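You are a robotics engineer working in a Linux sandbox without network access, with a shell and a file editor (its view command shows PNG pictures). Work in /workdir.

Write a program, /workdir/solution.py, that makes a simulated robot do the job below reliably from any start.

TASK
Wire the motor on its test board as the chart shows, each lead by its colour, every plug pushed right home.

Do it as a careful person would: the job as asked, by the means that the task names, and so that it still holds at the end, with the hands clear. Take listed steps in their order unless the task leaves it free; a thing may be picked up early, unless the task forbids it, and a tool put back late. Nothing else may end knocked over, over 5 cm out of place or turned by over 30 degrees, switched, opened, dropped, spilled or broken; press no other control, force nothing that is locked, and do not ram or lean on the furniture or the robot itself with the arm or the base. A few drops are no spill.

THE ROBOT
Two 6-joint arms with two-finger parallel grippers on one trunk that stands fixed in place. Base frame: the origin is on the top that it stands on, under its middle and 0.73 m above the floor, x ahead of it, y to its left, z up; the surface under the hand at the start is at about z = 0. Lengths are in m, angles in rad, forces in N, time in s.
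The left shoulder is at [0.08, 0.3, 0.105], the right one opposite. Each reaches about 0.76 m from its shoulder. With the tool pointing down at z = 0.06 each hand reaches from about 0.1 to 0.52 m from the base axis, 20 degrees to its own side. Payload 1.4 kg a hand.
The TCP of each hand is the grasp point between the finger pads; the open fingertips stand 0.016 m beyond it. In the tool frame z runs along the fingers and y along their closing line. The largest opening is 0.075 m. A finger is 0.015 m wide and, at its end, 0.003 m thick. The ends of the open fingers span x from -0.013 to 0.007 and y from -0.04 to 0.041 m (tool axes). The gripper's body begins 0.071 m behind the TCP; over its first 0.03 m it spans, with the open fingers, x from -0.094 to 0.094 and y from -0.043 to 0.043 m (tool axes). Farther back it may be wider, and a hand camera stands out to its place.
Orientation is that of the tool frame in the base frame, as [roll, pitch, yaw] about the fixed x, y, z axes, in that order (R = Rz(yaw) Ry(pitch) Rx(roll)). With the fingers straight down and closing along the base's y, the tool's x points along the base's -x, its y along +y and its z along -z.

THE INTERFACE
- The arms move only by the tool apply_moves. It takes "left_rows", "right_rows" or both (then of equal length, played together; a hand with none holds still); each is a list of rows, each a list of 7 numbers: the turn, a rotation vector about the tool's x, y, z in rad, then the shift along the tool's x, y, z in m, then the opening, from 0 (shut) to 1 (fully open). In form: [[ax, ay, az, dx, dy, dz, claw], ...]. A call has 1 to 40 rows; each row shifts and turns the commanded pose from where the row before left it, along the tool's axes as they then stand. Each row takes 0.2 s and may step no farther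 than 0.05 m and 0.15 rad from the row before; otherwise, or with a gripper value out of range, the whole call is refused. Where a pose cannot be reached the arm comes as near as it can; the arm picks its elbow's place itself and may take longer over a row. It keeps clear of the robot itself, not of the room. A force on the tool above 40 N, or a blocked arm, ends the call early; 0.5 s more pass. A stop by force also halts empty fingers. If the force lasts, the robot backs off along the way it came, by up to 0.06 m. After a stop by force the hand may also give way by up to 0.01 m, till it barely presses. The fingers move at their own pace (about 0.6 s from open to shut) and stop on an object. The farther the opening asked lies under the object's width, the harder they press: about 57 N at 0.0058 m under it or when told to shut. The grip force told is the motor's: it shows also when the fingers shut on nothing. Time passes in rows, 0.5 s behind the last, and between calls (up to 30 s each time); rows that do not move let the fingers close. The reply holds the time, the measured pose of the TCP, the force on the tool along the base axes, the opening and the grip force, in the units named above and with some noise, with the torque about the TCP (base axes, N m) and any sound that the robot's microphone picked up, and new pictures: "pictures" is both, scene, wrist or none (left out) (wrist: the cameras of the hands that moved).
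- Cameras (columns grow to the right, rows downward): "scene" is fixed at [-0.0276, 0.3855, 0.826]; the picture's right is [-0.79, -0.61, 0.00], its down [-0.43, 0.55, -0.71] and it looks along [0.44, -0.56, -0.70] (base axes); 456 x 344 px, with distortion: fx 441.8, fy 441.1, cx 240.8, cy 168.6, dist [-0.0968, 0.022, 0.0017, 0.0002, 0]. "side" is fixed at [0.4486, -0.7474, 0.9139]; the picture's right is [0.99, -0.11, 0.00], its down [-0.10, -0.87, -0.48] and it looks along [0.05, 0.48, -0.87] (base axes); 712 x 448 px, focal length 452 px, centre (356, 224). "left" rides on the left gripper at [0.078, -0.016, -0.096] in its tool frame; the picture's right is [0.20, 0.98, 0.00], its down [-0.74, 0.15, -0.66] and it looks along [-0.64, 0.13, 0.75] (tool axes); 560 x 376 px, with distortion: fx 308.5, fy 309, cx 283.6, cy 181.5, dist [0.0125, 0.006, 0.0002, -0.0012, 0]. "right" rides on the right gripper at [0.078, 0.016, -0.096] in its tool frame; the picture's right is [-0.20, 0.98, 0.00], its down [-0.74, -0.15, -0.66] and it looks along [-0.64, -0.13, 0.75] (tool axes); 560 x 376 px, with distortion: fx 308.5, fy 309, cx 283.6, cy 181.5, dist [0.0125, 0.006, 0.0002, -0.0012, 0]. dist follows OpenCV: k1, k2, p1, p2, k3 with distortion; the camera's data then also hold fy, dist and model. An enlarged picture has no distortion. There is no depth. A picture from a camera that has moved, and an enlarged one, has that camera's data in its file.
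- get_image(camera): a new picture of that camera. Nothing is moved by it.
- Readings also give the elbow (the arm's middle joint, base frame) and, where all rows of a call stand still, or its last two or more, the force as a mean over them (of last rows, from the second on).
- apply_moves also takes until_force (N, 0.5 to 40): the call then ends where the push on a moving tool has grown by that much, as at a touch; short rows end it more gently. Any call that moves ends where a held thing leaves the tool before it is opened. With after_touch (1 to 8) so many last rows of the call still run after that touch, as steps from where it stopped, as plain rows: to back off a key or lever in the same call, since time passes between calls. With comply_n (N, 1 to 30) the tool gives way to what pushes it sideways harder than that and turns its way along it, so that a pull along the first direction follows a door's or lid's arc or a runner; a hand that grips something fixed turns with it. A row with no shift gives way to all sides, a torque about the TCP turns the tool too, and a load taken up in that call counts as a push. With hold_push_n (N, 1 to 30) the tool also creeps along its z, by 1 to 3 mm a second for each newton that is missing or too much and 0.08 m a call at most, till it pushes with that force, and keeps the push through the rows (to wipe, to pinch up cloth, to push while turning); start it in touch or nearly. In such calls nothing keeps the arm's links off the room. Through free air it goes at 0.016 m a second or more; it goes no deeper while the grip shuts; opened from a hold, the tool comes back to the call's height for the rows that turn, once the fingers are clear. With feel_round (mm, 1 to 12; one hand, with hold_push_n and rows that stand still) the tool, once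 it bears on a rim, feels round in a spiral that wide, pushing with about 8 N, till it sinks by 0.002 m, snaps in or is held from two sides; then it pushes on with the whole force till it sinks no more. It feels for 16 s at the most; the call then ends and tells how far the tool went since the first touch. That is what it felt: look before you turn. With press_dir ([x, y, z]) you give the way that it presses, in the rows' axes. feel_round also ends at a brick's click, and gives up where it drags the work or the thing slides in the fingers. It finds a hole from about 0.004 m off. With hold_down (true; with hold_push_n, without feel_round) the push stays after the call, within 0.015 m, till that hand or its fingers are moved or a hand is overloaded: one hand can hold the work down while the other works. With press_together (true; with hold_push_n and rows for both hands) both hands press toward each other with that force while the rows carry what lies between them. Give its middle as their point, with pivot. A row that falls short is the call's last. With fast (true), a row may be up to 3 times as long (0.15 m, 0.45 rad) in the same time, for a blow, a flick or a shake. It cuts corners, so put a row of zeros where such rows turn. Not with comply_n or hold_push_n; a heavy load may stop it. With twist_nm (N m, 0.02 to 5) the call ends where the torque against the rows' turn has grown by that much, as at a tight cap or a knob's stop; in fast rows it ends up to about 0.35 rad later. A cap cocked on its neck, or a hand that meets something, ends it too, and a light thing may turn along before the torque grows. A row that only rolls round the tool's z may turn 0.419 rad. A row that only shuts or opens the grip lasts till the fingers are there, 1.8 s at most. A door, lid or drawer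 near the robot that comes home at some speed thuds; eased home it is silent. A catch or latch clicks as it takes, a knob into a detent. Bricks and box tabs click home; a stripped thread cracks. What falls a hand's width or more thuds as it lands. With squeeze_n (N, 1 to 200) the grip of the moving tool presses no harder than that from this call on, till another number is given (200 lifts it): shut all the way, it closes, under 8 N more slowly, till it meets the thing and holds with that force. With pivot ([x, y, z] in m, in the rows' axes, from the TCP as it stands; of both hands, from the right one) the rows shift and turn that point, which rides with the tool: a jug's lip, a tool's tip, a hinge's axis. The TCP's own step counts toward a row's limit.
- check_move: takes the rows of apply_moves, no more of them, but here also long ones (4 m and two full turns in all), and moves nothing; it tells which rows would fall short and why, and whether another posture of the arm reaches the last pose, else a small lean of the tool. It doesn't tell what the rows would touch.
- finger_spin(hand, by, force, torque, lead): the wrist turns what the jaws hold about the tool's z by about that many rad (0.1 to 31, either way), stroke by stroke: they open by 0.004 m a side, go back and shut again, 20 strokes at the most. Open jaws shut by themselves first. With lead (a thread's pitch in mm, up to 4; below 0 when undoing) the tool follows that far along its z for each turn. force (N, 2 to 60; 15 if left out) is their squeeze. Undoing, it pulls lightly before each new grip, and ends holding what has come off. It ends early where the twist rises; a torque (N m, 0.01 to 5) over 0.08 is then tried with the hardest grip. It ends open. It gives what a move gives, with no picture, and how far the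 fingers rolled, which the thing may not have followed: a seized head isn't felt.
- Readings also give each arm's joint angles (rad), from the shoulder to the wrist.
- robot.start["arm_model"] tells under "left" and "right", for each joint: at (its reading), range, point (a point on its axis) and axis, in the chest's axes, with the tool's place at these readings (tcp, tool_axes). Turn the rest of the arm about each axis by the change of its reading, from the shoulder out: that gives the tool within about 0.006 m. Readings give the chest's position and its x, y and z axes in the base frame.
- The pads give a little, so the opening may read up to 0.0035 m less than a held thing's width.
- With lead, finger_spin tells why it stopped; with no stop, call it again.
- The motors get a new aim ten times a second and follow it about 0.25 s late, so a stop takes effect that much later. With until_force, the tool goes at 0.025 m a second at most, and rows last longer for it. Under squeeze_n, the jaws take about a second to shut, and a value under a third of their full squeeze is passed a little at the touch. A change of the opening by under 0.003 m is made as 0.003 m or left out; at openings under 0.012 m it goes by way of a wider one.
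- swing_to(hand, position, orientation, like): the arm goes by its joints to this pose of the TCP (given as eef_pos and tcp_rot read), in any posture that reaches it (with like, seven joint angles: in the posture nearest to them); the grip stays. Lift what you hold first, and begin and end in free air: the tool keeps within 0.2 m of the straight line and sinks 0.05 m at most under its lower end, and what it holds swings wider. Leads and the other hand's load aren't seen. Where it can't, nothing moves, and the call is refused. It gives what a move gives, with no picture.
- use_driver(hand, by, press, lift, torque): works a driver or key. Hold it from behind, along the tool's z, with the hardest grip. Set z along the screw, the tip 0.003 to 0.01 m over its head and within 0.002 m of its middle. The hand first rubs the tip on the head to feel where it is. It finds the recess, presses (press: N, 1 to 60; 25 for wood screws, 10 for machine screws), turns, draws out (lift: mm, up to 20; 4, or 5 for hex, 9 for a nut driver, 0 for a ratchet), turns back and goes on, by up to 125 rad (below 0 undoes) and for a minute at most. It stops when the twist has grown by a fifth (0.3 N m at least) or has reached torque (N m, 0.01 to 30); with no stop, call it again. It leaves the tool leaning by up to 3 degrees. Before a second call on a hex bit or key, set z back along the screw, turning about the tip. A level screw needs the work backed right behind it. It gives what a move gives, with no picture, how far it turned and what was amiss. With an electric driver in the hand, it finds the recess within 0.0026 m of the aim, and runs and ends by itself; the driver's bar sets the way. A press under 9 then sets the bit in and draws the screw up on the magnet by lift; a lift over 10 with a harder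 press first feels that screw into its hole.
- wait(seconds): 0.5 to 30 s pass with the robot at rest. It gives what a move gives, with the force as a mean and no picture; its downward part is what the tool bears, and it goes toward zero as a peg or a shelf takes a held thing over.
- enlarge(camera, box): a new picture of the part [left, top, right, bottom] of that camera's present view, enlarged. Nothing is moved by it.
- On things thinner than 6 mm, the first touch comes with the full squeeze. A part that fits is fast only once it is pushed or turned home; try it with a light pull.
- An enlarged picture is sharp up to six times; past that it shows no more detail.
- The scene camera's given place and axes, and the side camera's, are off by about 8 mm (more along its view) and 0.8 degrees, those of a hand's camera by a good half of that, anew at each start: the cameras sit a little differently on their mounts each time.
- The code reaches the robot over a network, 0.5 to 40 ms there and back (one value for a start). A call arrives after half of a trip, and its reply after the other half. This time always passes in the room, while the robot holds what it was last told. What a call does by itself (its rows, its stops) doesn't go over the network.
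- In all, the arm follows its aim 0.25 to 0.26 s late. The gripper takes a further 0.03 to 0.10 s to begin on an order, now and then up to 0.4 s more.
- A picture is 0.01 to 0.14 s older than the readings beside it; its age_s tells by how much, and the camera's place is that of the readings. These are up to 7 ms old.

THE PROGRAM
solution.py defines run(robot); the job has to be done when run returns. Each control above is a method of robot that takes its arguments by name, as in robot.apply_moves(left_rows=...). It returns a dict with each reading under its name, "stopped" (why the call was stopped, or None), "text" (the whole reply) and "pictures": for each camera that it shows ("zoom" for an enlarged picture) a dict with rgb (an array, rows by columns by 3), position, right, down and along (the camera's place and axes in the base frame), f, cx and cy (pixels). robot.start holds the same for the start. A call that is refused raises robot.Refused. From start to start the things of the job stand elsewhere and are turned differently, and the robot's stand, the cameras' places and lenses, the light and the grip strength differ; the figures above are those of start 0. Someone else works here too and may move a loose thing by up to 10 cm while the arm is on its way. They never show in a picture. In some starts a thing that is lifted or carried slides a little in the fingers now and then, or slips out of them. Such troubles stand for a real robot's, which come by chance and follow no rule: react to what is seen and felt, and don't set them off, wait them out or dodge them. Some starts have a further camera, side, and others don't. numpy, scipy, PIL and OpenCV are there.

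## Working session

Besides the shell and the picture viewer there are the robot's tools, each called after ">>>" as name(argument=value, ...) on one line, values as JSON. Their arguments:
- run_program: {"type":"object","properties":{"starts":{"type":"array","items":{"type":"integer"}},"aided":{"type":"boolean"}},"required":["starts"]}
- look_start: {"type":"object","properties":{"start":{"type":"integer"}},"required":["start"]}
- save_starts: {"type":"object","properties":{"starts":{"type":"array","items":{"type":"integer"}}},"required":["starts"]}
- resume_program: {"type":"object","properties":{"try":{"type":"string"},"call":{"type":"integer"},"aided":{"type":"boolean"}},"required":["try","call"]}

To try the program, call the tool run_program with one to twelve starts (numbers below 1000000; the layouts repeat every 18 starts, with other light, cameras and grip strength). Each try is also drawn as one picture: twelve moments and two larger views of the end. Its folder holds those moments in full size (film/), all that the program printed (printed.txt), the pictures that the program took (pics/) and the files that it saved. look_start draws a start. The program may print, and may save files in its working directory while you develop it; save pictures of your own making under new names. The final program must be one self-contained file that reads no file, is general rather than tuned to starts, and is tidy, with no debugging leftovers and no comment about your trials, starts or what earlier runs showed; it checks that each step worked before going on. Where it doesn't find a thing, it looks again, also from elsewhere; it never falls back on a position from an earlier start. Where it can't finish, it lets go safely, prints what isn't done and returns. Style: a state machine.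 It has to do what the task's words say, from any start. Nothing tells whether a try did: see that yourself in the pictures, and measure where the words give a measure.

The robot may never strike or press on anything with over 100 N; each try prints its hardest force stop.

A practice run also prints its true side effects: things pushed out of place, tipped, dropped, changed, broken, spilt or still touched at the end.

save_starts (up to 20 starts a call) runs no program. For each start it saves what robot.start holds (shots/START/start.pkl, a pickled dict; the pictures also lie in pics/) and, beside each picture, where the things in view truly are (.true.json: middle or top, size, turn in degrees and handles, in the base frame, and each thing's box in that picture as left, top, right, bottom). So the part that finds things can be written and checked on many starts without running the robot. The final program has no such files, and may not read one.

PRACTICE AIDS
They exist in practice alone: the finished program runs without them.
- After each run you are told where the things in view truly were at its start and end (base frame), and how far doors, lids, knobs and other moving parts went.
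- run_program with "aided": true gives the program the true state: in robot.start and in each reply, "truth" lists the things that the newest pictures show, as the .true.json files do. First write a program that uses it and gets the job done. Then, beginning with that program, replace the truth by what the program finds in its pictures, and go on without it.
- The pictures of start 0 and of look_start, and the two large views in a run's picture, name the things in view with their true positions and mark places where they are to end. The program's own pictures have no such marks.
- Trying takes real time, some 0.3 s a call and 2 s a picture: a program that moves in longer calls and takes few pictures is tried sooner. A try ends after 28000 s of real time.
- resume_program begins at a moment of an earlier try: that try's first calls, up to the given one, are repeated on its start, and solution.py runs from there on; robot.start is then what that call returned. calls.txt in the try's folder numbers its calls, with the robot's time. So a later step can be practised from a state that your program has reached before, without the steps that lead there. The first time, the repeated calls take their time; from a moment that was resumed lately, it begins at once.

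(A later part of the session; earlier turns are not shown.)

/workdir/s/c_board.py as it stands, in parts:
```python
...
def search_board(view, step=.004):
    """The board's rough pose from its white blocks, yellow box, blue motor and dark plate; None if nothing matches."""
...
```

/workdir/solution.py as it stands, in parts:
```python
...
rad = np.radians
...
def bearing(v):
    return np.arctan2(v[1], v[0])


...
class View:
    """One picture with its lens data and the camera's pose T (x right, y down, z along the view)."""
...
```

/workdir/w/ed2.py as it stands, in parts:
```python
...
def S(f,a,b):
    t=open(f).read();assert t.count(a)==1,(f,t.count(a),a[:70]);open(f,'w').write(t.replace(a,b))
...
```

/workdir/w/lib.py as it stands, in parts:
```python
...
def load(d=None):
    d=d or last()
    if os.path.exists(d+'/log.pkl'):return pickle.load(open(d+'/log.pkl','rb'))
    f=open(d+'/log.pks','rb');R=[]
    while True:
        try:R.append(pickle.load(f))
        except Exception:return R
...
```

```bash
cd /workdir; cat s/i_job.py | sed -n 330,902p
```

```text
    def locate(self):
        """See whether the board still stands where it did."""
        self.shaken = False
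        self.use(self.worker)
        for slack in (.025, .05, .08):
            self.face(Sight(ap(self.B, HOLES), self.screens(), .3))
            view = self.arm.look()
            guesses = [inv(view.T) @ self.B, match_discs(view, inv(view.T) @ self.B, slack)]
            CB, _, rims = max((fit_edges(view, CB, .01) for CB in guesses if CB is not None), key=lambda fit: fit[2].sum())
            B = view.T @ CB
            P('  located', (B - self.B)[:3, 3] * 1000, round(deg(bearing((inv(self.B) @ B)[:, 0])), 1), ' '.join(f'{r * 10:.0f}' for r in rims))  #D
            if (rims > .6).sum() >= 4:
                if np.abs(ap(B, HOLES) - ap(self.B, HOLES))[:, :2].max() > .008:
                    self.B = flat(*B[:2, 3], bearing(B[:, 0]))
                break
        return self.choose

    def take_up(self, colour, socket):
        if socket != self.socket:
            self.setbacks, self.eyes, self.failed = 0, [], []
        self.colour, self.socket = colour, socket
        fast = [name for name in self.seated if self.seated[name] == colour and name != socket]
        self.anchor = self.hole(fast[0]) + .04 * UP if fast else None

    def choose(self):
        """Take up the next thing to be done. A lead that has had many attempts waits for the others, unless it is half done."""
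        if self.shaken:
            return self.locate
        for name, colour in self.seated.items():
            if name not in self.wiring[colour] and self.tries[colour] < ROUND * ROUNDS:
                self.tries[colour] += 1
                self.take_up(colour, name)
                return self.move_over
            if name in self.proud and self.presses[name] < 3:
                self.presses[name] += 1
                self.take_up(colour, name)
                return self.reseat
        todo = [(colour, name) for colour in self.leads() for name in self.ends(colour)
                if name not in self.seated and self.tries[colour] < ROUND * ROUNDS - 1]
        if not todo:
            return self.inspect
        self.take_up(*min(todo, key=lambda item: (item[0] not in self.seated.values(), self.tries[item[0]] // ROUND)))
        self.tries[self.colour] += 1
        return self.seek

    # ---- the states: fetching a plug
    def seek(self):
        """Look for a loose plug of the lead, each time where it is the most likely to lie and has not been looked for."""
        self.use(self.worker)
        spots = ap(self.B, grid(-.45, .55, -.3, .3, .025, .12).reshape(-1, 3))
        spots = spots if self.anchor is None else spots[np.linalg.norm((spots - self.anchor)[:, :2], axis=1) < LEAD_REACH + .06]
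        sight = Sight(cast(spots, -UP + 0 * spots, np.array(board_solids(self.B))) + .01 * UP, self.screens(), .27)
        for plug in self.loose[self.colour]:
            sight.weights += 40 * np.exp(-(np.linalg.norm(sight.spots - plug.at(MIDDLE), axis=1) / .08) ** 2)
        doubtful = []
        for _ in range(12):
            seen = self.face(sight) and self.survey()
            sight.weights *= 1 - ramp(sight.quality(self.arm, self.arm.T), 0, .4) * .9
            if seen and seen[0].score < SURE and all(np.linalg.norm(seen[0].tip - plug.tip) > .02 for plug in doubtful):
                seen = self.face(Sight(seen[0].at(np.array([0, .03, .06])) + .004 * UP, self.screens(), .18)) and self.survey()
                doubtful += seen[:1] if seen else []
            if seen and seen[0].score > SURE:
                return self.plan
        if not doubtful:
            raise Trouble(f'no loose {self.colour} plug is seen')
        self.loose[self.colour] = [max(doubtful, key=lambda plug: plug.score)]
        return self.plan

    def beside(self, plug):
        """How far it is from the place where a plug is gripped to the nearest other loose plug's axis, and which way."""
        def moved(other):
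            return np.linalg.norm((other.at(MIDDLE) - plug.at(MIDDLE))[:2])

        own = min((other for other in self.loose[self.colour] if moved(other) < .025), key=moved, default=plug)
        others = [other.at(np.linspace(0, .055, 23)) for plugs in self.loose.values() for other in plugs if other is not own]
        step = min((np.reshape(others, (-1, 3)) - own.at(GRIP_BACK)) * [1, 1, 0], key=np.linalg.norm, default=np.ones(3))
        return np.linalg.norm(step), unit(step)

    def plan(self):
        """Settle which plug is taken, by which arm and how. The more setbacks, the more awkward a grasp may be."""
        options = []
        for arm in (self.worker, self.other()):
            for plug in self.loose[self.colour]:
                grasp, cost = plan_grasp(arm, plug, self.solids(arm=arm), self.failed)
                cost += np.interp(self.beside(plug)[0], [.012, .028], [40, 0]) + np.interp(plug.score, [1.2, 1.5], [60, 0])
                options += [(cost + 110 * (arm is not self.worker), arm, plug, grasp)] if grasp else []
            if any(option[0] < 130 for option in options):
                break
        if all(option[0] > 320 + 50 * self.setbacks for option in options):
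            raise Trouble(f'the {self.colour} plug is out of reach')
        _, arm, self.plug, self.grasp = min(options, key=lambda option: option[0])
        P('  plan', arm.hand, ap(inv(self.B), self.plug.at(MIDDLE)), round(deg(bearing(self.B[:3, :3].T @ self.plug.axis))), round(self.plug.score, 2), self.grasp.way, deg([self.grasp.skew, self.grasp.roll, self.grasp.tilt]), round(_))  #D
        self.use(arm)
        return self.approach

    def approach(self):
        """Go over the plug, till a look from there finds it where it was thought to be."""
        arm = self.arm
        for _ in range(3):
            T = self.grasp.pose(self.plug)
            arm.gap = OPEN_TO_LOOK
            stops = (arm.lean(shifted(T, -back * T[:3, 2])) for back in (.065, .045, .03))
            self.travel(next((q for q in stops if q is not None), None))
            plug = self.refine(.13)
            grasp = plug and plan_grasp(arm, plug, self.solids(), self.failed, self.grasp)[0]
            if not grasp:
                break
            self.plug, self.grasp = plug, grasp
            change = inv(T) @ grasp.pose(plug)
            if np.linalg.norm(change[:3, 3]) < .02 and np.linalg.norm(logr(change[:3, :3])) < rad(25):
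                return self.pick
        raise Trouble('the plug is not where it was')

    def pick(self):
        """Grip the lying plug. A finger is aimed between it and a close neighbour, which it may nudge aside.

        A leaning hand comes to stand on its lower finger, so it closes by steps and sinks as it does."""
        arm, grasp = self.arm, self.grasp
        T = grasp.pose(self.plug)
        arm.follow(arm.line(shifted(T, -.028 * T[:3, 2])), pace=.6, rest=3)
        plug = self.refine(.015)
        plug = plug if plug and plug.axis @ self.plug.axis > .7 else self.plug
        T, (apart, toward) = grasp.pose(plug), self.beside(plug)
        arm.gap, across = grasp.gap - np.clip(.031 - apart, 0, .008), unit(T[:3, 1] * [1, 1, 0])
        T = shifted(T, -across * (across @ toward) * np.interp(apart, [.012, .023], [.0055, 0]))
        arm.settle(shifted(T, -.014 * T[:3, 2]), GRIP_POINT, .0015, upright=.5)
        arm.follow(arm.line(shifted(T, -.002 * UP), step=.005), push=-2 * UP, pace=.3)
        P('  gap', round(arm.gap, 3), arm.miss(T, GRIP_POINT, 0)[:3] * 1000, round(apart, 3), round((arm.lowest() - plug.at(GRIP_BACK)[2]) * 1000, 1))  #D
        self.failed.append(T)
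        if arm.lowest() > plug.at(GRIP_BACK)[2]:
            arm.grip(arm.gap + .02)
            self.shift(.035 * UP)
            raise Trouble('the fingers do not get down to the plug')
        while arm.gap > .016 and arm.miss(T, GRIP_POINT, 0)[2] < -.0025:
            arm.grip(max(arm.gap - .005, .0125))
            P('  narrow', round(arm.span, 4), arm.miss(T, GRIP_POINT, 0)[:3] * 1000, round(arm.lowest() * 1000, 1), arm.reply[arm.hand + '_contact_force']); arm.look(np.array([0, 0, .01]), .1); keep('narrow', self)  #D
        arm.grip(0)
        lying = plug.moved(inv(arm.T))
        P('  grip', arm.span, lying.at(GRIP_BACK) * 1000, round(deg(grip_angle(lying))))  #D
        self.shift(.035 * UP)
        film(self); arm.look(np.array([0, 0, .01]), .12); keep('picked', self)  #D
        if not self.grips():
            raise Trouble('the grip missed the plug')
        self.hold(held_plug(grip_angle(lying), np.clip((lying.tip - GRIP_POINT) @ lying.axis, .03, .044)))
        self.plug, self.upright, self.landed, self.failed, self.misses = plug, False, None, [], 0
        others = [other for other in self.loose[self.colour] if np.linalg.norm(other.tip - plug.tip) > .01]
        self.loose[self.colour] = others[:self.anchor is None]
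        return self.rear if grasp.square and grasp.way > 0 and arm is self.worker else self.lay

    def side(self, at):
        """The end of the board, as the sign of its x, that a place is nearer to."""
        return np.sign(ap(inv(self.B), at)[0])

    def landing(self, hole):
        """Where to set a hanging plug down, so that it trails to a free place in good reach; a new one each time."""
        self.loose[self.colour] = []
        spots, base = ap(self.B, [self.landed, 1, 1] * grid(.3, .39, -.18, .11, .02, 0).reshape(-1, 3)), self.arm.base
        clutter, lines = self.clutter(), unit(spots - hole)
        ends = hole + TRAILING * lines
        cost = np.maximum(np.linalg.norm(spots - base, axis=1) - .48, 0)
        cost += 3 * np.maximum(.24 - np.linalg.norm(ends - base, axis=1), 0)
        cost += 5 * np.maximum(.125 - distances(np.array([solid(self.B, MAINS, TOP)]), ends), 0)
        cost += .04 * (lines * unit(ends - base)).sum(1)
        cost += sum(.15 * np.exp(-(np.linalg.norm(ends - old, axis=1) / .05) ** 2) for old in self.paid_out[self.colour])
        return spots[(cost - np.minimum(distances(clutter, spots), .1) / 2 - np.minimum(distances(clutter, ends), .08)).argmin()]

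    def hoist(self):
        """Lift the lead till it hangs free of the others, and pay it out on the bare table beyond one end of the board."""
        arm, hole = self.arm, self.hole(self.socket) * [1, 1, 0]
        for height in (.15, .3, .42, HOIST):
            self.travel(self.over(self.plug.at(.09), height), pace=.5, rest=0)
        arm.send([], rest=6)
        film(self)  #D
        spot = self.landing(hole)
        line = unit(spot - hole)
        self.travel(self.over(spot, HOIST), pace=.4, rest=5)
        for along, height in ((0, .4), (0, .33), (.05, .29), (.12, .24), (.17, .18)):
            self.travel(self.over(spot - along * line, height), pace=.4, rest=0)
        self.plug = Plug(hole + (TRAILING + MIDDLE) * line, line)
        self.loose[self.colour] = [self.plug]
        self.paid_out[self.colour].append(self.plug.at(MIDDLE))
        P('  spot', ap(inv(self.B), spot)); film(self)  #D
        return self.hover if self.upright else self.rear

    def handy(self, plug, solids):
        """Whether the working arm has room for a square grip on a plug that comes to rest about like this one."""
        arm, middle = self.worker, plug.at(MIDDLE)
        axes = (heading(bearing(plug.axis) + turn) for turn in rad([0, -20, 20]))
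        way = (arm.reach(GRASPS[0].pose(Plug(middle + MIDDLE * axis, axis)), .08) for axis in axes)
        return all(q is not None and arm.room(q, solids, OPEN_TO_LOOK, -.02, False) > .008
                   and arm.hand_room(q, OPEN_TO_LOOK) > BASE_BERTH for q in way)

    def lay(self):
        """Put the plug down where the working arm can take it well."""
        arm, clutter, way, options = self.arm, self.clutter(), np.sign(grip_angle(self.held)), []
        home = ap(self.B, [.25 * self.side(arm.T[:3, 3]), -.02, 0]) if self.anchor is None else self.anchor
        solids = self.solids(arm=self.worker)
        for at in ap(self.B, grid(-.33, .34, -.24, .1, .03, BODY_RADIUS).reshape(-1, 3)):
            free = distances(clutter, at[None])[0]
            cost = np.linalg.norm(at - home) + 3 * max(.075 - free, 0) + max(ap(inv(self.B), at)[1], 0)
            cost += np.interp(np.linalg.norm(at - self.worker.base), [.15, .27, .38, .6], [.3, 0, 0, .3])
            cost += .3 * np.linalg.norm(at - arm.T[:3, 3])
            if free < .015 or self.anchor is not None and np.linalg.norm(at - self.anchor) > LEAD_REACH - .03:
                continue
            for turn in rad([0, -30, 30, -60, 60, -80, 80]):
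                axis = heading(bearing(self.worker.base - at) + turn)
                plug = Plug(at + MIDDLE * axis, axis)
                bent = 0 if self.anchor is None else abs(wrap(bearing(axis) - bearing(at - self.anchor)))
                options.append((cost + .03 * abs(turn) + .08 * bent + .25 * (not self.handy(plug, solids)), plug))
        for _, plug in sorted(options, key=lambda option: option[0]):
            for tilt in sorted(range(0, 36, 5), key=lambda tilt: abs(grip_angle(self.held) - way * np.pi / 2 - rad(tilt))):
                pitch = grip_angle(self.held) - way * np.pi / 2 - rad(tilt)
                height = .002 + abs(np.sin(pitch)) * (GRIP_BACK if way * pitch < 0 else .018)
                T = shifted(Grasp(way, 0, 0, tilt).pose(plug), height * UP)
                q = arm.reach(T)
                if q is not None and arm.room(q, self.solids(), OPEN_TO_PASS, -.02, False) > .005:
                    self.swing_over(T[:3, 3])
                    self.travel(arm.lean(shifted(T, .04 * UP)), pace=.6, rest=0)
                    arm.follow(arm.line(T), pace=.4)
                    self.loose[self.colour].insert(0, plug)
                    self.let_go()
                    P('  laid', ap(inv(self.B), plug.at(MIDDLE)), tilt); film(self)  #D
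                    return self.choose
        raise Trouble('no place to lay the plug')

    def rear(self):
        """Turn the plug between the lightly shut fingers, with its tip against the wall of a block."""
        arm, held = self.arm, self.held
        best, hold = self.best_hold(self.socket)
        angle = np.clip(grip_angle(hold), rad(16) if self.spares() else -1, WORK_ANGLE) if best is arm else WORK_ANGLE
        angle -= rad(3) * (self.anchor is not None)
        rearing = plan_rearing(arm, held, angle, self.B, self.solids(), self.cables(), self.anchor)
        if not rearing:
            return self.lay
        if self.anchor is None and self.landed is None and self.side(rearing.spot) != self.side(arm.T[:3, 3]):
            self.landed = self.side(rearing.spot)
            return self.hoist
        lean, tilt, toward = rearing.lean, rearing.tilt, rearing.toward
        P('  site', ap(inv(self.B), rearing.spot), round(deg(bearing(self.B[:3, :3].T @ toward))), deg([lean, tilt]))  #D
        T = rearing.pose(lean, tilt)
        self.swing_over(rearing.spot)
        self.travel(arm.lean(shifted(T, .03 * UP - .016 * toward)), floor=.01, pace=.7, rest=0)
< truncated lines 244-260 >
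....spot - ap(arm.T, GRIP_POINT)) @ toward / rearing.length, -1, 1))
            trace.append(f'{push:.1f}:{deg(lean):.0f}+{deg(np.arcsin(arm.T[:3, 2] @ -toward)):.0f}/{(ap(arm.T, GRIP_POINT)[2] - rearing.length * np.cos(lean)) * 1000:.0f}')  #D
            if lean + tilt < angle + rad(4):
                break
            push = np.clip(push + np.interp(before - lean, rad([2, 6, 14]), [.7, 0, -1.]), 1.5, 3 / np.cos(min(lean, rad(65))))
        P('  arc', *trace)  #D
        arm.grip(0)
        self.hold(held_plug(angle))
        self.shift(.01 * UP - .03 * toward)
        self.held_views, first = [], self.look_in_hand()
        self.shift(.03 * UP)
        self.measure_held(first, self.look_in_hand())
        if not .028 < (self.held.tip - GRIP_POINT) @ self.held.axis < .047:
            raise Trouble('the plug is not held by its body')
        self.upright = True
        if self.anchor is None and self.landed != self.side(self.hole(self.socket)):
            self.landed = self.side(self.hole(self.socket))
            return self.hoist
        return self.hover

    # ---- the states: plugging it in
    def hover(self):
        """Bring the plug over its socket, till it sits in the fingers as it was thought to."""
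        arm, hole = self.arm, self.hole(self.socket)
        for _ in range(4):
            angle = grip_angle(self.held)
            if angle > STEEPEST_GRIP:
                return self.lay
            self.bearing = self.plugging(arm, self.held, self.socket)[1]
            P('  plugging', arm.hand, round(self.plugging(arm, self.held, self.socket)[0], 2), self.bearing and round(deg(wrap(self.bearing - bearing(arm.base - hole)))))  #D
            if self.bearing is None:
                return self.relay
            self.swing_over(hole)
            self.drape()
            self.come_over(plugging_pose(self.held, hole, UP, self.bearing))
            first = self.look_in_hand()
            arm.follow(arm.line(plugging_pose(self.held, hole + .015 * UP, UP, self.bearing), self.held.tip), pace=.5, rest=3)
            self.measure_held(first, self.look_in_hand())
            if abs(grip_angle(self.held) - angle) < rad(6):
                return self.aim
        raise Trouble('the plug keeps turning in the fingers')

    def spares(self):
        return [name for name in SOCKETS if name not in self.seated and name not in self.wiring[self.colour]]

    def relay(self):
        """The plug is held too much askew for its socket: set it into a spare one, where it can be gripped anew."""
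        arm, hold = self.best_hold(self.socket)
        costs = {name: self.plugging(self.arm, self.held, name)[0] + self.plugging(arm, hold, name)[0] +
                 10 * np.linalg.norm(self.hole(name) - self.hole(self.socket)) for name in self.spares()}
        if min(costs.values(), default=np.inf) == np.inf:
            return self.lay
        self.socket = min(costs, key=costs.get)
        return self.hover

    def aim(self):
        """Bring the pin's tip just above the socket's mouth, as the hand's camera has both."""
        arm, board = self.arm, self.board_here()[0]
        self.mouth, self.up = ap(board, [*SOCKETS[self.socket], TOP]), board[:3, 2]
        aside = .0013 * heading(2.4 * self.misses) * (self.misses > 1)
        self.goal = plugging_pose(self.held, self.mouth + aside, self.up, self.bearing)
        arm.follow(arm.line(shifted(self.goal, .005 * self.up), self.held.tip, .004), pace=.3)
        arm.settle(shifted(self.goal, .0025 * self.up), self.held.tip, .0008, upright=.3)
        P('  aimed', self.off())  #D
        return self.enter

    def off(self):  #D
        return (self.arm.miss(self.goal, self.held.tip, 57.3) * [1000, 1000, 1000, 1, 1, 1]).round(1)  #D

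    def bear(self, force, rock=0.):
        """Push the held plug along its socket; tells whether it was heard to snap in."""
        return 'snap' in self.arm.push(self.held.tip, -force * self.up, rock)

    def depth(self):
        return (self.mouth - ap(self.arm.T, self.held.tip)) @ self.up

    def enter(self):
        """Set the pin in lightly. If it stands on the rim instead, learn from that touch where its tip is."""
        arm, sunk = self.arm, shifted(self.goal, -.004 * self.up)
        arm.follow(arm.line(sunk, self.held.tip, .003), pace=.2)
        trace = [self.off()[:3]]  #D
        for _ in range(3):
            if self.depth() < .0025:
                arm.settle(sunk, self.held.tip, .0005, upright=.3, tries=1)
                trace.append(self.off()[:3])  #D
        self.bear(5)
        trace.append(self.off()[:3])  #D
        if .0025 < self.depth() < .0065:
            self.bear(8, .02)
        P('  entry', *trace, 'N', self.off())  #D
        if self.depth() > .0065:
            self.misses = 0
            return self.press
        self.misses, self.held_views, angle = self.misses + 1, [], grip_angle(self.held)
        self.bear(1.5)
        first, board = self.look_in_hand(), inv(arm.T) @ self.board_here()[0]
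        self.shift(.015 * self.up, .3)
        self.measure_held(first, self.look_in_hand())
        mouth, up, eye = ap(board, [*SOCKETS[self.socket], TOP]), board[:3, 2], arm.mount[:3, 3]
        tip = eye + (self.held.tip - eye) * ((mouth - eye) @ up) / ((self.held.tip - eye) @ up)
        P('  MISS', (self.held.tip - mouth) * 1000, (tip - mouth) * 1000)  #D
        if self.misses > 5:
            raise Trouble('the pin does not find the socket')
        if abs(grip_angle(self.held) - angle) > rad(5):
            return self.hover
        if np.linalg.norm(tip - self.held.tip) < .003 and np.linalg.norm(tip - mouth) > .002:
            self.hold(Plug(tip, self.held.axis))
        return self.aim

    def press(self):
        """Push harder by steps, rocking the plug if it sticks, till one step after the snap or till the robot ends the push."""
        snapped = False
        trace = []  #D
        try:
            for force, rock in ((9, 0), (11.5, 0), (14, 0), (16.5, 0), (18, .025), (20, .04), (23, .04), (26, .05)):
                before, snapped = snapped, self.bear(force, rock * (not snapped)) or snapped
                trace.append(f'{force}:{self.off()[2]}/{self.arm.reply[self.arm.hand + "_contact_force"][2]}' + '*' * snapped)  #D
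                if before:
                    break
        except Stopped:
            P('  STOPPED')  #D
            snapped = self.depth() > .0065
        P('  press', *trace, self.off())  #D
        self.bear(2)
        if not snapped: self.arm.look(IN_HAND, .1); keep('wall', self)  #D
        if snapped or self.socket in self.seated:
            return self.release
        self.withdraw()
        self.jammed[self.socket].append(self.bearing)
        if len(self.jammed[self.socket]) % 4 == 0:
            raise Trouble('the plug does not snap in')
        self.held_views = []
        return self.hover

    def release(self):
        """Let the plug go, and see whether it is right home."""
        name = self.socket
        if name not in self.seated:
            self.seated[name] = self.colour
            self.loose[self.colour] = self.loose[self.colour][:self.anchor is None]
        self.looks[name] = 0
        self.proud.discard(name)
        self.let_go()
        self.judge(name, *self.board_here(0))
        film(self)  #D
        self.shift(.05 * UP, rest=0)
        return self.choose

    # ---- the states: checking and putting right
    def judge(self, name, board, rims):
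        """Take note of a plug that stands proud or is gone; tells whether the picture shows how things are."""
        out = self.standing_out(board, name)
        if out is None and rims[name] > .85:
            del self.seated[name]
        elif out is not None and out > PROUD:
            self.proud.add(name)
        return out is not None or name not in self.seated

    def inspect(self):
        """Look the plugs over, since a dragged cable may have lifted one. One that is never seen well is pressed again."""
        names = [name for name in SOCKETS if name in self.seated and self.looks[name] < 3]
        if not names:
            return self.finish
        self.use(self.worker)
        self.socket = None
        names = [name for name in names if np.linalg.norm(self.hole(name) - self.hole(names[0])) < .095]
        for name in names:
            self.looks[name] += 1
        self.face(Sight(np.array([self.hole(name) + .015 * UP for name in names]), self.screens(), .19, .8))
        sight = self.board_here(0)
        for name in names:
            if self.judge(name, *sight):
                self.looks[name] = 3
            elif self.looks[name] == 3 and not self.presses[name]:
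                self.proud.add(name)
        return self.choose

    def regrip(self, back, *later):
        """Grip the plug that stands in the socket, so far `back` from its tip and in a way that suits `later` sockets too."""
        name = self.socket
        arm, held = self.best_hold(name, *later)
        held = held_plug(grip_angle(held), back)
        self.use(arm)
        self.bearing, arm.gap = self.plugging(arm, held, name)[1], OPEN_TO_PASS + .004
        if self.bearing is None:
            raise Trouble('the other arm is in the way')
        T = plugging_pose(held, self.hole(name), UP, self.bearing)
        self.come_over(T)
        arm.follow(arm.line(shifted(T, .025 * UP)), pace=.5, rest=3)
        board = self.board_here(0)[0]
        out = self.standing_out(board, name)
        self.mouth, self.up = ap(board, [*SOCKETS[name], TOP]), board[:3, 2]
        self.goal = plugging_pose(held, self.mouth, self.up, self.bearing)
        T = shifted(self.goal, ((out or 0) - PIN_LENGTH) * self.up)
        arm.follow(arm.line(T), pace=.4)
        arm.settle(T, GRIP_POINT, .0015, tries=4)
        arm.grip(0)
        P('  regripped', arm.span, (arm.miss(T, GRIP_POINT, 57.3) * [1000, 1000, 1000, 1, 1, 1]).round(1)); film(self)  #D
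        if not self.grips():
            if out is None:
                del self.seated[name]
            raise Trouble('the grip missed the plug')
        self.held_views, self.upright, self.misses = [], True, 0
        self.hold(held)

    def reseat(self):
        """Press a plug again that stands proud."""
        self.regrip(GRIP_BACK)
        return self.press

    def move_over(self):
        """Take the plug from the spare socket to its own.

        Rather than pass the lead's other plug, which would twist a loop toward the arm's base, move that one on first."""
        name, other = sorted(self.ends(self.colour), key=self.seated.__contains__)
        between = (self.hole(other) - self.hole(name)) @ (self.hole(other) - self.hole(self.socket)) < 0
        if other in self.seated and between and self.cramped(name):
            self.take_up(self.colour, other)
        self.regrip(DEEP_GRIP, name)
        self.withdraw()
        self.socket = name
        return self.hover

    def withdraw(self):
        """Pull the held plug, harder by steps, till its pin is clear of the socket."""
        for force in range(3, 25, 2):
            self.bear(-force, .03 * (force > 12))
            P('  pull', force, self.off(), self.arm.span)  #D
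            if self.depth() < .002:
                break
        clear = self.depth() < .002 and self.grips()
        self.bear(0)
        if not clear:
            self.seated[self.socket] = self.colour
            self.proud.add(self.socket)
            raise Trouble('the plug is not drawn')
        self.seated.pop(self.socket, None)
        self.arm.follow(self.arm.line(shifted(self.goal, .015 * self.up), self.held.tip), pace=.4, rest=0)
        self.shift(.06 * UP, rest=0)

    def unplug(self):
        """Draw the lead's first plug again, so that the lead can be paid out afresh."""
        self.socket = next(name for name in self.seated if self.seated[name] == self.colour)
        self.regrip(DEEP_GRIP)
        self.withdraw()
        self.anchor, self.landed, self.setbacks = None, self.side(self.mouth), 0
        self.plug = self.held.moved(self.arm.T)
        return self.hoist

    def open_up(self):
        """Open the fingers. A plug that they still carry is first lowered as far as there is room."""
        arm, solids = self.arm, self.solids()
        if self.grips() and self.socket not in self.seated:
            way = arm.line(shifted(arm.T, -arm.T[2, 3] * UP), step=.005)
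            with suppress(Trouble):
                arm.follow(list(takewhile(lambda q: arm.room(q, solids, OPEN_TO_PASS) > .003, way)), pace=.4)
        self.let_go()
        if self.socket in self.seated:
            self.judge(self.socket, *self.board_here(0))
        return self.choose

    def finish(self):
        """Take the hand clear of the board."""
        if self.arm is not None:
            self.park()
        film(self, .3)  #D
        return None

    def recover(self, state, why):
        """The state that follows when one has had trouble."""
        self.troubles, self.setbacks = self.troubles + 1, self.setbacks + 1
        if state == self.finish:
            return None
        if self.wiring is None:
            return self.find_board if self.setbacks < 6 else self.finish
        self.shaken |= state in (self.rear, self.hover, self.aim, self.enter, self.reseat, self.move_over, self.unplug)
        self.shaken |= isinstance(why, Stopped) and state != self.locate
        if self.held and self.grips() and self.socket not in self.seated and state not in (self.lay, self.open_up):
            return self.lay
        if (self.held or self.arm.gap == 0) and state != self.open_up:
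            return self.open_up
        self.hold(None)
        if self.troubles > PATIENCE:
            return self.finish
        if self.anchor is not None and state in (self.seek, self.plan, self.approach, self.pick) and self.setbacks % 3 == 0:
            return self.unplug
        return self.choose

    def report(self):
        if self.wiring is None:
            print('Not done: the board or the chart was not made out, so nothing is wired.')
        for colour, names in (self.wiring or {}).items():
            for name in names:
                if self.seated.get(name) != colour:
                    print(f'Not done: the {colour} lead is not plugged into {name}.')
                elif name in self.proud:
                    print(f'Not done: the {colour} plug in {name} is not right home.')


def run(robot):
    job = Job(robot)
    state = job.find_board
    while state:
        P(state.__name__, getattr(job, 'colour', ''), getattr(job, 'socket', ''), 'call', robot.calls)  #D
        try:
            state = state()
        except Exception as why:
            P('TROUBLE', why if isinstance(why, Trouble) else traceback.format_exc()); film(job)  #D
            TROUBLES.append(why)  #D
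            if len(TROUBLES) > STOP: return  #D
            print(f'Trouble in {state.__name__}: {why}')
            state = job.recover(state, why)
        if robot.calls > LIMIT: return  #D
    job.report()
```

```bash
cd /workdir; cat w/t104.py; cat w/ed2.py; cat w/t95.py
```

```text
from t103 import *
sb=variant();rows=[];ims=[]
part=int(sys.argv[1])
TR={}
for s in range(18):
    t=truth(s,'motor test board');
    if t:TR[s]=t[0]
for s in sorted(runs)[part::2]:
    for name in ('001_scene','000_side'):
        if not os.path.exists(runs[s]+f'/pics/{name}.png') or name=='000_side' and (s%3 or s<40):continue
        v=masked(s,name);a=sb(v);t=TR.get(s%18)
        rows.append((s,name=='000_side',a[0],a[1],a[0]-a[1],1000*np.linalg.norm(a[2][:2,3]-t['centre'][:2]) if t else -1,deg(bearing(a[2][:,0]))))
rows=np.array(rows);print(len(rows));print(rows[np.argsort(rows[:,4])[:6]].round(2));print(rows[np.argsort(-rows[:,5])[:5]].round(2));print(np.percentile(rows[:,2:6],[0,10,50,90],axis=0).round(2))
A='../s/e_arm.py';H='../s/h_plans.py';J='../s/i_job.py';G='../s/g_plugs.py'
def S(f,a,b):
    t=open(f).read();assert t.count(a)==1,(f,t.count(a),a[:70]);open(f,'w').write(t.replace(a,b))
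def Bt(f,a,b,new):
    t=open(f).read();assert t.count(a)==1,(f,t.count(a),a[:70]);i=t.index(a);k=t.index(b,i+1);open(f,'w').write(t[:i]+new+t[k:])
import numpy as np,sys
sys.path.insert(0,'/workdir')
from solution import SOCKETS
CHART=dict(brown={'L','U1'},blue={'N','U2'},green={'PE','E'},red={'Z1','C1'},white={'Z2','C2'})
def check(s,board,plugs):
    x,y,a=board;a=np.radians(a);R=np.array([[np.cos(a),-np.sin(a)],[np.sin(a),np.cos(a)]]);ok=True;worst=0
    P=np.reshape(plugs,(5,2,2))/1000
    for (c,want),pp in zip(CHART.items(),P):
        got=set()
        for p in pp:
            d={n:np.linalg.norm((p-[x/1000,y/1000])@R-v) for n,v in SOCKETS.items()};n=min(d,key=d.get);got.add(n);worst=max(worst,d[n])
        ok&=got==want
    print(s,'wired as chart' if ok else 'WRONG','worst offset mm',round(worst*1000,1))
if __name__=='__main__':
  check(200,(269,165,-82),[264,273,229,197,219,267,185,190,191,146,175,261,252,35,241,108,207,29,197,102])
  check(201,(353,-158,-48),[288,-71,302,-154,269,-184,254,-101,298,-217,221,-131,411,-275,361,-220,377,-305,328,-250])
  check(202,(285,164,-93),[301,271,253,203,208,205,257,274,205,161,212,276,248,114,243,40,198,43,203,116])
  check(203,(335,-139,-46),[284,-136,266,-54,234,-86,252,-168,283,-200,202,-117,398,-253,346,-200,365,-285,314,-232])
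  check(204,(283,-179,-92),[297,-72,249,-141,204,-140,252,-70,207,-69,203,-184,247,-230,244,-304,199,-303,202,-229])
  check(205,(337,-149,-49),[287,-143,274,-60,252,-173,240,-90,281,-206,206,-119,393,-267,345,-211,311,-240,359,-296])
  check(206,(302,118,-81),[262,149,294,226,250,219,217,141,206,211,225,97,289,-12,276,61,244,-19,232,53])
  check(207,(326,131,-85),[288,165,327,240,243,161,282,236,237,232,247,117,303,3,296,76,258,-1,251,72])
  check(208,(273,171,-83),[270,280,234,204,226,274,190,198,181,269,195,154,254,42,245,115,209,36,200,110])
```

```bash
cd /workdir/w; cat > e.py <<'EOF'
from ed2 import *
C='../s/c_board.py'
S(C,'''def search_board(view, step=.004):
    """The board's rough pose from its white blocks, yellow box, blue motor and dark plate; None if nothing matches."""''','''def search_board(view, least, step=.004):
    """The board's rough pose from its white blocks, yellow box, blue motor and dark plate; None if no match is good enough."""''')
S(C,"    best = (0, None)\n    for yaw in rad(np.arange(0, 360, 4)):\n        P = T","    best = (least, None)\n    for yaw in rad(np.arange(0, 360, 4)):\n        P = T")
S(J,"B = search_board(view)\n","B = search_board(view, .55 - .03 * self.setbacks)\n")
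EOF
python3 e.py; cd ..; bash w/final.sh; awk 'length>130{print FILENAME": "FNR": "length}' solution.py; wc solution.py; python3 -c "import solution"; grep -n "#D\|P(\|keep(\|film(\|REC\b" solution.py | head; python3 -m pyflakes solution.py 2>&1 | head; cat w/t103.py | head -40; sed -n 1,80p s/b_view.py
```

```text
  2147  14288 111452 solution.py
python3.13: No module named pyflakes
from lib import *
class Rb: start=pickle.load(open('/workdir/shots/0/start.pkl','rb'));Refused=Exception
job=Job(Rb)
def pic(f):
    j=json.load(open(f+'.json'));j['rgb']=cv2.imread(f+'.png')[...,::-1].copy();return View(j)
runs={int(d.split('start')[1]):d for d in sorted(glob.glob('/workdir/runs/0[4-6]*')) if os.path.exists(d+'/pics/001_scene.png')}
def masked(s,name='001_scene'):
    d=runs[s];v=pic(d+'/pics/'+name)
    for arm in job.arms: arm.read=solve(arm.base,pic(d+'/pics/000_'+arm.hand).T@inv(arm.given_mount))[0]
    balls=np.concatenate([arm.balls(arm.q,arm.span)[0] for arm in job.arms])
    v.hide(np.c_[ap(inv(v.T),balls[:,:3]),balls[:,3]][:,None]);return v
def variant(*reps):
    src=open('/workdir/s/c_board.py').read();src=src[src.index('def search_board'):src.index('def find_discs')]
    for a,b in reps: assert a in src,a;src=src.replace(a,b)
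    src=src.replace('    best = (0, None)','    best = (0, None);ALL=[]').replace("        i = np.unravel","        ALL.append(score)\n        i = np.unravel").replace('return best[1]','''ALL=np.array(ALL);B=best[1];yaws=rad(np.arange(0,360,4));far=(np.linalg.norm(G[...,:2]-B[:2,3],axis=-1)>.06)[None]|(np.abs(wrap(yaws-bearing(B[:,0])))>.5)[:,None,None]
    k=np.unravel_index((ALL*far).argmax(),ALL.shape)
    return best[0],ALL[k],B,flat(*G[k[1:]][:2],yaws[k[0]])''')
    g=dict(globals());exec(src,g);return g['search_board']
if __name__=='__main__':
  sb=variant();ims=[];im2=[]
  for s in (217,119,38,51):
    v=masked(s);a=sb(v);im=bgr(v.whole);dots(im,v.pixels(ap(a[2],EDGE)),(255,0,255));dots(im,v.pixels(ap(a[3],EDGE)),(0,0,255));ims.append(label(im,s))
    r=cv2.GaussianBlur(v.rgb,(0,0),.7);im2.append((255*np.dstack([likeness(r,'white')*ramp(np.nan_to_num(r).min(-1),70,130),likeness(r,'yellow'),likeness(r,'wood')])).astype('u1'))
    print(s,v.sample(v.pixels(ap(a[2],np.array([[(.02,-.02,TOP),(.11,-.06,TOP),(-.12,.08,.047),(.09,.04,.018),(0,.07,.09)]]))))[0].round().tolist())
  show(ims+im2,4,.75)


# ---------------------------------------------------------------- pictures
class View:
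    """One picture with its lens data and the camera's pose T (x right, y down, z along the view)."""

    def __init__(self, picture):
        self.rgb = self.whole = np.asarray(picture['rgb']).astype(np.float32)
        self.size = np.array(self.rgb.shape[1::-1])
        self.f = np.array([picture['f'], picture.get('fy', picture['f'])])
        self.centre = np.array([picture['cx'], picture['cy']])
        self.dist = np.array(picture.get('dist', np.zeros(5)), float)
        axes = np.c_[picture['right'], picture['down'], picture['along']]
        self.T = frame(Rot.from_matrix(axes).as_matrix(), picture['position'])

    def project(self, P):
        """Pixels of points that are given in the camera's axes; far outside for those not ahead of it."""
        n = P[..., :2] / np.maximum(P[..., 2:], 1e-3)
        x, y = np.moveaxis(np.clip(n, -1.5, 1.5), -1, 0)
        r, (k1, k2, p1, p2, k3) = x * x + y * y, self.dist
        g = 1 + r * (k1 + r * (k2 + r * k3))
        bent = np.stack([x * g + 2 * p1 * x * y + p2 * (r + 2 * x * x), y * g + p1 * (r + 2 * y * y) + 2 * p2 * x * y], -1)
        return np.where(P[..., 2:] > .01, self.centre + self.f * bent, -1e3)

    def pixels(self, P):
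        return self.project(ap(inv(self.T), P))

    def rays(self, uv):
        lens = np.array([[self.f[0], 0, self.centre[0]], [0, self.f[1], self.centre[1]], [0, 0, 1]])
        flat_points = cv2.undistortPoints(np.reshape(uv, (-1, 1, 2)).astype(float), lens, self.dist)[:, 0]
        return unit(np.c_[flat_points, np.ones(len(flat_points))]) @ self.T[:3, :3].T

    def hide(self, groups):
        """Blank what lies behind groups of balls (place in the camera's axes and radius)."""
        mask = np.zeros(self.rgb.shape[:2], np.uint8)
        for balls in groups:
            rim = balls[:, None, :3] + balls[:, None, 3:] * np.array([heading(a) for a in np.arange(8) * np.pi / 4])
            cv2.fillConvexPoly(mask, cv2.convexHull(self.project(rim[rim[..., 2] > .01]).astype(np.int32)), 1)
        self.rgb = np.where(mask[..., None] > 0, np.float32(np.nan), self.whole)

    def holds(self, uv, margin=0):
        return ((uv >= margin) & (uv <= self.size - 1 - margin)).all(-1)

    def sample(self, uv, image=None):
        """Colours at a two-dimensional array of pixels; NaN outside the picture."""
        uv = uv.astype(np.float32)
        return cv2.remap(self.rgb if image is None else image, uv[..., 0], uv[..., 1], cv2.INTER_LINEAR,
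                         borderMode=cv2.BORDER_CONSTANT, borderValue=(np.nan,) * 4)


def grid(x0, x1, y0, y1, step, z):
    X, Y = np.meshgrid(np.arange(x0, x1, step), np.arange(y0, y1, step))
    return np.stack([X, Y, np.full_like(X, z)], -1)


# hue and its width in degrees, and the range over which the colour's strength comes to count
TINTS = dict(red=(-3, 14, .35, .6), brown=(-38, 16, .12, .24), blue=(128, 16, .3, .5), green=(-138, 16, .52, .76),
             gold=(-70, 22, .08, .18), yellow=(-85, 18, .6, 1.), wood=(-25, 22, .2, .35), motor=(135, 18, .18, .3))
DAYLIGHT = np.array([224, 220, 207])  # white, as these tints take it


def likeness(rgb, colour):
    """How much each pixel looks like a colour, from 0 to 1."""
    rgb = np.nan_to_num(rgb)
    c, bright = np.log(rgb + 4), rgb.max(-1)
    a, b = c[..., 0] - c[..., 1] - .02, c[..., 2] - c[..., 1] + .06
    strength = np.hypot(a, b)
    if colour == 'white':
        return ramp(strength, .2, .1) * ramp(bright, 55, 85)
    hue, width, faint, full = TINTS[colour]
    like = ramp(np.abs(wrap(np.arctan2(b, a) - rad(hue))), rad(1.7 * width), rad(width)) * ramp(strength, faint, full)
    if colour == 'brown':
        like *= ramp(strength, 1.1, .9)
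    if colour == 'gold':
        like *= ramp(strength, .9, .7) * ramp(bright, 45, 90)
    return like.astype(np.float32)
```

```bash
cd /workdir; cp solution.py w/sol_final3.py; rm -rf w/s_final3; cp -r s w/s_final3; cat > /tmp/q.py <<'EOF'
import sys,pickle,glob,time
sys.path.insert(0,'/workdir')
from solution import *
for s in (0,3,7,11):
    st=pickle.load(open(f'/workdir/shots/{s}/start.pkl','rb'))
    for c in st['pictures']:
        t=time.time();B=search_board(View(st['pictures'][c]),.55)
        print(s,c,None if B is None else (B[:2,3].round(3),round(np.degrees(bearing(B[:,0])))),round(time.time()-t,1))
EOF
python3 /tmp/q.py; sed -n 1,30p solution.py
```

```text
0 scene (array([ 0.358, -0.148]), -48) 2.2
0 right None 2.1
0 left None 2.0
0 side None 1.6
3 scene (array([ 0.346, -0.168]), -48) 1.7
3 right None 1.7
3 left None 1.9
3 side (array([ 0.346, -0.168]), -48) 2.3
7 scene (array([ 0.346, -0.152]), -48) 1.9
7 right None 2.6
7 left None 1.7
7 side (array([ 0.338, -0.156]), -48) 1.7
11 scene (array([0.266, 0.176]), -84) 1.8
11 right None 2.0
11 left None 1.8
11 side (array([0.274, 0.176]), -84) 1.9
"""Wire the motor on its test board as the chart shows.

The arm nearer to the board first looks at it from many sides, which calibrates that arm, and reads the chart. Then, for
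each plug, the states of `Job` follow one another:

    choose -> seek -> plan -> approach -> pick -> rear -> (hoist) -> hover -> aim -> enter -> press -> release

A plug lies flat, so after the pick it is reared: turned between the fingers against the wall of a socket block till
its pin points down. A lead's first plug is hoisted, which frees the lead from the others. A plug that is held badly
is laid down and taken again (lay), or goes by way of a spare socket (relay, move_over). At the end all plugs are
looked over (inspect), and one that stands proud is pressed again (reseat).

Poses are 4 x 4 matrices, lengths are in m and angles in rad.
"""
from contextlib import suppress
from functools import partial
from itertools import islice, product, takewhile

import numpy as np
import cv2
from scipy import ndimage as ndi
from scipy.optimize import least_squares
from scipy.spatial.transform import Rotation as Rot

UP = np.array([0., 0., 1.])
rad = np.radians


# ---------------------------------------------------------------- geometry
def rotv(v):
```

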